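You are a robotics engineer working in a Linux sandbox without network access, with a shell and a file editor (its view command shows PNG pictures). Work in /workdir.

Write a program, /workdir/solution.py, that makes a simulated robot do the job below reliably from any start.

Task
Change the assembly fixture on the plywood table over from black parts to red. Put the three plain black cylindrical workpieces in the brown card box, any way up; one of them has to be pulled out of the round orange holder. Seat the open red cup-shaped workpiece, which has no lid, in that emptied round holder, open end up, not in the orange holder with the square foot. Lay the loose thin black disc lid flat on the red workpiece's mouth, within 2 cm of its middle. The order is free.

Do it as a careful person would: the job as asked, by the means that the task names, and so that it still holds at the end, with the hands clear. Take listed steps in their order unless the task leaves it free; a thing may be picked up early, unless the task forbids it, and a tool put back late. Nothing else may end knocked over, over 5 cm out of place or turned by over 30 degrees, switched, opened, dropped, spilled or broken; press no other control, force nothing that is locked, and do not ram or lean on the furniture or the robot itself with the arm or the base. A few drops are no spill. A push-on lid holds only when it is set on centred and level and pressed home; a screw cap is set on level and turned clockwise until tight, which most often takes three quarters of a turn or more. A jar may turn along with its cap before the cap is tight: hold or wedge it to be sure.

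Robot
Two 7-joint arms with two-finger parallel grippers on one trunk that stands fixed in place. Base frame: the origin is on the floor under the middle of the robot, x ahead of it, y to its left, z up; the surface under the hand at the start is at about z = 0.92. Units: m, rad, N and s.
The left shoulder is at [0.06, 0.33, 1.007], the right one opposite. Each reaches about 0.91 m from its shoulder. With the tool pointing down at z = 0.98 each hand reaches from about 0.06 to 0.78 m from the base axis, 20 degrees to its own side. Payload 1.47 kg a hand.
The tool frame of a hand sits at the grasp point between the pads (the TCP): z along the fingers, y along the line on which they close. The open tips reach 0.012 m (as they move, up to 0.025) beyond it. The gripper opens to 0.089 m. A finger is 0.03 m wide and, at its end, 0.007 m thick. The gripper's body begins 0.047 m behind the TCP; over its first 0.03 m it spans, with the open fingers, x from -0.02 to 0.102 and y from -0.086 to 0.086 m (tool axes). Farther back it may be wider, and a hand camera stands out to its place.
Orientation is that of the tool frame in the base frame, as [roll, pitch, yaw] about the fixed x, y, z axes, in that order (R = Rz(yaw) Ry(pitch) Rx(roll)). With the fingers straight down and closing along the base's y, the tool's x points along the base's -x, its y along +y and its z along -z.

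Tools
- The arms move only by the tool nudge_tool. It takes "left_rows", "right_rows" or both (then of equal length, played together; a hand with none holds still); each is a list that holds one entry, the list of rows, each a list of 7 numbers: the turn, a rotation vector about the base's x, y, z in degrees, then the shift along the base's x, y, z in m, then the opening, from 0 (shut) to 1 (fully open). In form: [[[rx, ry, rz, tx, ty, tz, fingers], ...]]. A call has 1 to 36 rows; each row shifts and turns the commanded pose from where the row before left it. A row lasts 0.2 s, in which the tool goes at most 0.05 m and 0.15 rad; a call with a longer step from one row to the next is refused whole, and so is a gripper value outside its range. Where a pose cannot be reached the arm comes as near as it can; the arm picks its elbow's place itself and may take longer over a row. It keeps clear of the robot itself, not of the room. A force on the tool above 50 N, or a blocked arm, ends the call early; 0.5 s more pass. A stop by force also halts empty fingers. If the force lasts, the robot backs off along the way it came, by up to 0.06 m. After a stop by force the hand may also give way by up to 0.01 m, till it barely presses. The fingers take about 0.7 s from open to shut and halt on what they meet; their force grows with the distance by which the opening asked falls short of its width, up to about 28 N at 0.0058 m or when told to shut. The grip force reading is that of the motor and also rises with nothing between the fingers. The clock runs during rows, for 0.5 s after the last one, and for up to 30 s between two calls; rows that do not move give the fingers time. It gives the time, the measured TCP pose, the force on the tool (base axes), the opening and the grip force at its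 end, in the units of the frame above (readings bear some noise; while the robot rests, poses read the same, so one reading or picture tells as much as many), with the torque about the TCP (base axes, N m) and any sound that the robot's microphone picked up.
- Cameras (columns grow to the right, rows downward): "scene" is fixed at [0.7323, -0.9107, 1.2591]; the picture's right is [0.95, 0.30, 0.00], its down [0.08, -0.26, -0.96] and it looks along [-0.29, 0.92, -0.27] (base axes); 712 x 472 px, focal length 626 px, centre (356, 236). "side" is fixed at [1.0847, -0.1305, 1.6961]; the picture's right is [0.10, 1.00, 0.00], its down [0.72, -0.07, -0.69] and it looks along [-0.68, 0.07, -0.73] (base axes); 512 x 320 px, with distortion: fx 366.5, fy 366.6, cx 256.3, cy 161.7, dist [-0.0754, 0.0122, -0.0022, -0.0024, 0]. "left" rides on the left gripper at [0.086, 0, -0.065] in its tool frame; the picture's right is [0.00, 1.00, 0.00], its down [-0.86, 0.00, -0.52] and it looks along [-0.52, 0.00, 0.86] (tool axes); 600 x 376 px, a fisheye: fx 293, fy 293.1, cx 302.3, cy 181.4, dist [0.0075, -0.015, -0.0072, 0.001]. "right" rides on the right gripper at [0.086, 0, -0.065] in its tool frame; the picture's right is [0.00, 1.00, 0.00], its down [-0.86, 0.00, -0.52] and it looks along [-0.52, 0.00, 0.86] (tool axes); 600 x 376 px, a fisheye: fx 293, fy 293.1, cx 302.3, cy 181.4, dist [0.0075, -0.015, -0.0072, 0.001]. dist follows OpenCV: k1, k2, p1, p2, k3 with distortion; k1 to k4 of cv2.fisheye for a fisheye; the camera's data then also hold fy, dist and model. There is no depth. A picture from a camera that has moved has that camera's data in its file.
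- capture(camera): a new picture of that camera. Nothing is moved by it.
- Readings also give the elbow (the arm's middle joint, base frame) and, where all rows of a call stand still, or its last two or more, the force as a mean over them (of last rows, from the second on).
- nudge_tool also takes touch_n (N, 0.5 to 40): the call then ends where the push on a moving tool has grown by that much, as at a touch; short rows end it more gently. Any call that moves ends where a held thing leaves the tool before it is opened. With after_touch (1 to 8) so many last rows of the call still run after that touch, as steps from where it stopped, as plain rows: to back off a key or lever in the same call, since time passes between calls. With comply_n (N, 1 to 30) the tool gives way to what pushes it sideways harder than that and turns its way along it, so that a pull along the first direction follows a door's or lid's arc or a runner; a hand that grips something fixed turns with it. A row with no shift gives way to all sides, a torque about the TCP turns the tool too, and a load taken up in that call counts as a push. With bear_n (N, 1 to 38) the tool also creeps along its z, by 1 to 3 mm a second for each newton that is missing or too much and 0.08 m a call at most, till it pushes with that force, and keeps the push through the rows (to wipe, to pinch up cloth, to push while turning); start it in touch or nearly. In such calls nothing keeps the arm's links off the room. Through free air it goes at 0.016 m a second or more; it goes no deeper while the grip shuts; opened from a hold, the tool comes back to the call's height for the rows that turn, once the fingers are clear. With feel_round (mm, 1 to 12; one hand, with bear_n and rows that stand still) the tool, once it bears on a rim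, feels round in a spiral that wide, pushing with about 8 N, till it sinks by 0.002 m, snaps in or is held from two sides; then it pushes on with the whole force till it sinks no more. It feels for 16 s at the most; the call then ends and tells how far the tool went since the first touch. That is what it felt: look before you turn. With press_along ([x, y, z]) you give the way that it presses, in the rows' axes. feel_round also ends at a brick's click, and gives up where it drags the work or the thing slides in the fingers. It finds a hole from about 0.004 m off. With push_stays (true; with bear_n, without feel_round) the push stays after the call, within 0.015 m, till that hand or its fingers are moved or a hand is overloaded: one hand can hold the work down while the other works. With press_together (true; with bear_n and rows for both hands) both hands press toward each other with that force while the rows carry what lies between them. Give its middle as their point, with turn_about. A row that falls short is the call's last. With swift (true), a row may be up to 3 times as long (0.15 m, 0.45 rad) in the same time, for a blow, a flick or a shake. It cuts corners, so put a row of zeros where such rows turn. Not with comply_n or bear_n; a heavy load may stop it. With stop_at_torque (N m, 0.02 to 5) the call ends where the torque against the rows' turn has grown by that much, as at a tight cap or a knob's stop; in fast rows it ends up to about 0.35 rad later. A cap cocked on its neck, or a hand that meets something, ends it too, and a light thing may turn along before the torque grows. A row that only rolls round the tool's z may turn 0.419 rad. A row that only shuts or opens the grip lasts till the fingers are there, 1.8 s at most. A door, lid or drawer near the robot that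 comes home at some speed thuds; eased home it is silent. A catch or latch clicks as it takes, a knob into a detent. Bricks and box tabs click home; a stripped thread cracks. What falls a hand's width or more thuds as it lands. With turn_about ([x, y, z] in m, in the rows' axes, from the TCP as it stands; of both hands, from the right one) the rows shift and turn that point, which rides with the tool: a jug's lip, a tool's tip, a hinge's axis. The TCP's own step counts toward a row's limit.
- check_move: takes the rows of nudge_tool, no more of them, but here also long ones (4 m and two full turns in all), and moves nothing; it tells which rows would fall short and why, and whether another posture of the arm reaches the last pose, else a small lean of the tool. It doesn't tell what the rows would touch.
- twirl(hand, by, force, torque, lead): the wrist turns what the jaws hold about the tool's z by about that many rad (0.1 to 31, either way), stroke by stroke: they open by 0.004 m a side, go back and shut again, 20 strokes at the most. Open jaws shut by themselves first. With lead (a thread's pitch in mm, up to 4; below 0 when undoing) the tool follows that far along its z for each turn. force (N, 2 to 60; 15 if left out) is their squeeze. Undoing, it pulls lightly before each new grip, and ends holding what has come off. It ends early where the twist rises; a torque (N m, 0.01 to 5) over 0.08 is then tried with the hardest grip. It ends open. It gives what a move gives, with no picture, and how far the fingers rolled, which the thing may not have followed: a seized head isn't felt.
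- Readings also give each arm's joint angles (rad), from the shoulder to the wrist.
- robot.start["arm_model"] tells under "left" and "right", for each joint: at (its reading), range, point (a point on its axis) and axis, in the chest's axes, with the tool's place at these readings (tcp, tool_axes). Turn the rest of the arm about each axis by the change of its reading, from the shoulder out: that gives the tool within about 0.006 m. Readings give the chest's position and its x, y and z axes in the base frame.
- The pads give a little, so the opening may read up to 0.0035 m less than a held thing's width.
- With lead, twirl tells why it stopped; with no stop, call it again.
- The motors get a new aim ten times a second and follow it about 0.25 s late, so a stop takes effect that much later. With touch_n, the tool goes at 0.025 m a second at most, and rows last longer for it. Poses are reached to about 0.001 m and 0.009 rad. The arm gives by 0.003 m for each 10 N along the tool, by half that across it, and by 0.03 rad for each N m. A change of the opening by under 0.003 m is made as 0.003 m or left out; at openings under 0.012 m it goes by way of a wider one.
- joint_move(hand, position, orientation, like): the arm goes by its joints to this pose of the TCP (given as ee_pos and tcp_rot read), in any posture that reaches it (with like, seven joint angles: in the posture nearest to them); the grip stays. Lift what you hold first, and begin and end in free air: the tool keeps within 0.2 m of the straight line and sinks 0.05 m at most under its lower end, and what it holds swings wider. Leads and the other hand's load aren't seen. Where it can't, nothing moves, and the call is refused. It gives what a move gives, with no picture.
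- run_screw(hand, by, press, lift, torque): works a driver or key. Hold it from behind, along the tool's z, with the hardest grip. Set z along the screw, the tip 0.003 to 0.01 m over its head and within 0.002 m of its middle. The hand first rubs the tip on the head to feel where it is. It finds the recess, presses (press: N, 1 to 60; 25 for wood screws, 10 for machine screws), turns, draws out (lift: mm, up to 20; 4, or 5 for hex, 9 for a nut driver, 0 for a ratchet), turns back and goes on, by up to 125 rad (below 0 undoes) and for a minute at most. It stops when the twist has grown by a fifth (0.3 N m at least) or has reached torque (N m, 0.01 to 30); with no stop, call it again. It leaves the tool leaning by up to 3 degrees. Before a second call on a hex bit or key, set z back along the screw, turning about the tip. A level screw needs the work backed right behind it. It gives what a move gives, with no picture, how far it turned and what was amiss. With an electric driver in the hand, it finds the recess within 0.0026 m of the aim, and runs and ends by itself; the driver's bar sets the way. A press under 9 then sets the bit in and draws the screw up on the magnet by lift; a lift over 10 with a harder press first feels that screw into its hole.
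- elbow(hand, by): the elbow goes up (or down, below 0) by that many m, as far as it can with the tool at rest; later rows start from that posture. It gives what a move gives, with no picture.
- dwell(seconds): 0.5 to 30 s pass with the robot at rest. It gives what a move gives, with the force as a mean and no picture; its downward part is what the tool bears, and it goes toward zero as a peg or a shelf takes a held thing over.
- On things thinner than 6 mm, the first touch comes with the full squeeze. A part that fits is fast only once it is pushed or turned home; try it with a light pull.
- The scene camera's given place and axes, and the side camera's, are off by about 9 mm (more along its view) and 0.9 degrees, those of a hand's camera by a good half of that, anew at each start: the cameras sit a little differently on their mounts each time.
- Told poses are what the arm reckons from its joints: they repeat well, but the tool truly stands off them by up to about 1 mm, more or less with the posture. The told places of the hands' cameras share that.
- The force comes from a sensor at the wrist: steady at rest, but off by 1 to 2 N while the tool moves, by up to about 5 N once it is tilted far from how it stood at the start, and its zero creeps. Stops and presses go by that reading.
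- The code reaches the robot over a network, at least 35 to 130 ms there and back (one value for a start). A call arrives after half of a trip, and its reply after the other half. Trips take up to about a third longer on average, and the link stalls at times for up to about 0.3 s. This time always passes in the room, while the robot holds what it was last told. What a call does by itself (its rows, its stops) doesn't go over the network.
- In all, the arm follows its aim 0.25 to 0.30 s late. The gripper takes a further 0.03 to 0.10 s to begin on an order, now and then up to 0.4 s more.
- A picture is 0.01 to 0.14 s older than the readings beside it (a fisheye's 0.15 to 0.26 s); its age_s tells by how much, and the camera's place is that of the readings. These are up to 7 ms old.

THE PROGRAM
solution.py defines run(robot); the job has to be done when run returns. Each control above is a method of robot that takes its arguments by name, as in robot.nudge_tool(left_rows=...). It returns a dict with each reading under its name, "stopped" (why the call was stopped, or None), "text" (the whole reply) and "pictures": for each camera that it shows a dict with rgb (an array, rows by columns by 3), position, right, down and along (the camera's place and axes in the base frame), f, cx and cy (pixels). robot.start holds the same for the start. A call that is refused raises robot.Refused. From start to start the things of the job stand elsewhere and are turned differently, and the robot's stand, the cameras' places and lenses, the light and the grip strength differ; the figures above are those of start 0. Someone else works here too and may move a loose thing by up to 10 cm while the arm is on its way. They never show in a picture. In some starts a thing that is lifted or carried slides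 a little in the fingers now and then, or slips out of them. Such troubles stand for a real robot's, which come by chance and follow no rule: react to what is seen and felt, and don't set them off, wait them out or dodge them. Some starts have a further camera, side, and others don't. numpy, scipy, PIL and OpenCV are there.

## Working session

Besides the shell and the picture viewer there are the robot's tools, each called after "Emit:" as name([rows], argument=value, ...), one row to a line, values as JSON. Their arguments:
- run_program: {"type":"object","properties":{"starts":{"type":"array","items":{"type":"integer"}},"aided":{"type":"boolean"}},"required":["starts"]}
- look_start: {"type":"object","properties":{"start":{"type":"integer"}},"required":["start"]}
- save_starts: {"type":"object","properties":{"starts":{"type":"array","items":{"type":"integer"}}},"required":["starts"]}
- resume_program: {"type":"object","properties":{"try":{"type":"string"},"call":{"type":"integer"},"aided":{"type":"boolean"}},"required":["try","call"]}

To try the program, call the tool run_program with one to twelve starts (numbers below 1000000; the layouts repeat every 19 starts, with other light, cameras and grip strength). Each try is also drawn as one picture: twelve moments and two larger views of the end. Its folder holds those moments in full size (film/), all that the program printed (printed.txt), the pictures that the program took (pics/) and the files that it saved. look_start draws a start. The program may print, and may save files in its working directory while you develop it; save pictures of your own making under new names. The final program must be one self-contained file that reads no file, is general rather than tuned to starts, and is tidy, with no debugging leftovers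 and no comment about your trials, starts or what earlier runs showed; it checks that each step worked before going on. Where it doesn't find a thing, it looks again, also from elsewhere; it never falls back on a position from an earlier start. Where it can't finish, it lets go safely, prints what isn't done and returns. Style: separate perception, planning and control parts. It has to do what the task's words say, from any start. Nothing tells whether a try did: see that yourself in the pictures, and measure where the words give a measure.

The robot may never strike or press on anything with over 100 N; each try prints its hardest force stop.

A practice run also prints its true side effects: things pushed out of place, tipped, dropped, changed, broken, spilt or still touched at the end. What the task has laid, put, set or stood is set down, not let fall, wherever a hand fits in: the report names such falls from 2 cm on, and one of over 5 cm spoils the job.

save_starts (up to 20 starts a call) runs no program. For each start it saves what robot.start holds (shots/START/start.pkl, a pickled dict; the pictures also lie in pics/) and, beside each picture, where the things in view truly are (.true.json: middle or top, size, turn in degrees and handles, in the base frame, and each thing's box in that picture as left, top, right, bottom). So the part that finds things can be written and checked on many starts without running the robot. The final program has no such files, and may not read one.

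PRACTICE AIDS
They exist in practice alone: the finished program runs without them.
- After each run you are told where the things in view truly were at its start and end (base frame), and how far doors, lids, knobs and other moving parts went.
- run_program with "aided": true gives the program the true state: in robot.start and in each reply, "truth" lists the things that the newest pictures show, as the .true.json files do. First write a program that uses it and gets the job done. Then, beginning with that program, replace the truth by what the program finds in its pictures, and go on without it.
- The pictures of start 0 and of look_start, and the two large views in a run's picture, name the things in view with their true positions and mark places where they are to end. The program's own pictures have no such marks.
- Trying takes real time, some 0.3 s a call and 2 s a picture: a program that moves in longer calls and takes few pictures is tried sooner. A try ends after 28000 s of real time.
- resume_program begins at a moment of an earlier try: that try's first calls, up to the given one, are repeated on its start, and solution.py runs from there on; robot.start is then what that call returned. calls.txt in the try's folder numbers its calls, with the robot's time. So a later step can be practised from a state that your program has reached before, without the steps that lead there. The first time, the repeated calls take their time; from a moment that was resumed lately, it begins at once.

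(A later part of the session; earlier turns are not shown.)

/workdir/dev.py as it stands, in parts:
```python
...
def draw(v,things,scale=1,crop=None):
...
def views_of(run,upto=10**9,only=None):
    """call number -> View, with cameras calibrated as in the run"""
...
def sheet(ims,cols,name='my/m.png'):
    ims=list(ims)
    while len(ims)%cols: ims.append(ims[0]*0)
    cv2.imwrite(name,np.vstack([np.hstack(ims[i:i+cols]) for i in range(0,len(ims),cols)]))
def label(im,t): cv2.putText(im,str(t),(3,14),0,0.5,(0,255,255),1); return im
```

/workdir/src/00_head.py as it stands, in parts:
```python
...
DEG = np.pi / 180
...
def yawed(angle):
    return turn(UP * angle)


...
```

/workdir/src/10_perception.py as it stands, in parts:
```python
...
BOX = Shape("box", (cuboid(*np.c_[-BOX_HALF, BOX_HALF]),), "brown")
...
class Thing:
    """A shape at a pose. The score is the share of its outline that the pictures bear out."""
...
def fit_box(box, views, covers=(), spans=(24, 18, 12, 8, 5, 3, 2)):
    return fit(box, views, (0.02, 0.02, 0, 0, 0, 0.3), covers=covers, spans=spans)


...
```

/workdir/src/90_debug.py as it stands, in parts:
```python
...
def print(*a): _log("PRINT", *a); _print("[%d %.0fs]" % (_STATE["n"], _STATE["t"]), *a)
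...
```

View /workdir/my/m.png

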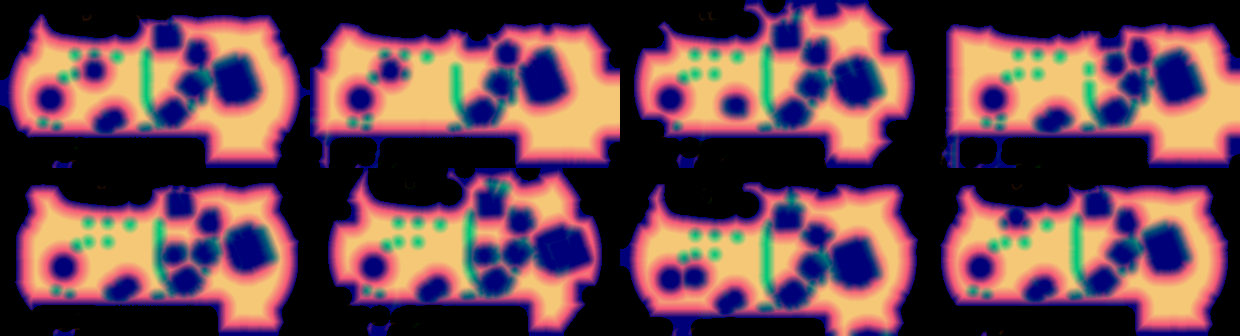

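```bash
cd /workdir && cat > t9.py <<'EOF'
from dev import *
V=views_of('runs/007_start3',only=set(range(140,214))|{19,21,28,30})
print(list(V))
b=Thing(BOX,np.array([.5958,-.3122,.95]),yawed(21*DEG))
ims=[]
for n in V:
    if n>140: ims.append(label(cv2.resize(V[n].rgb[60:330,190:410,::-1].astype(np.uint8),None,fx=1,fy=1),n))
sheet(ims[:21],7)
v=[V[n] for n in V if n<140]
sheet([draw(x,[fit_box(b,v)],3,(190,0,410,220)) for x in (v[0],v[-1])],2,'my/m2.png')
EOF
python3 t9.py
```

```text
[19, 21, 143, 145, 147, 150, 158, 162, 166, 171, 173, 175, 177, 180, 186, 188, 190, 193, 196, 200, 204, 209, 211, 213]
```

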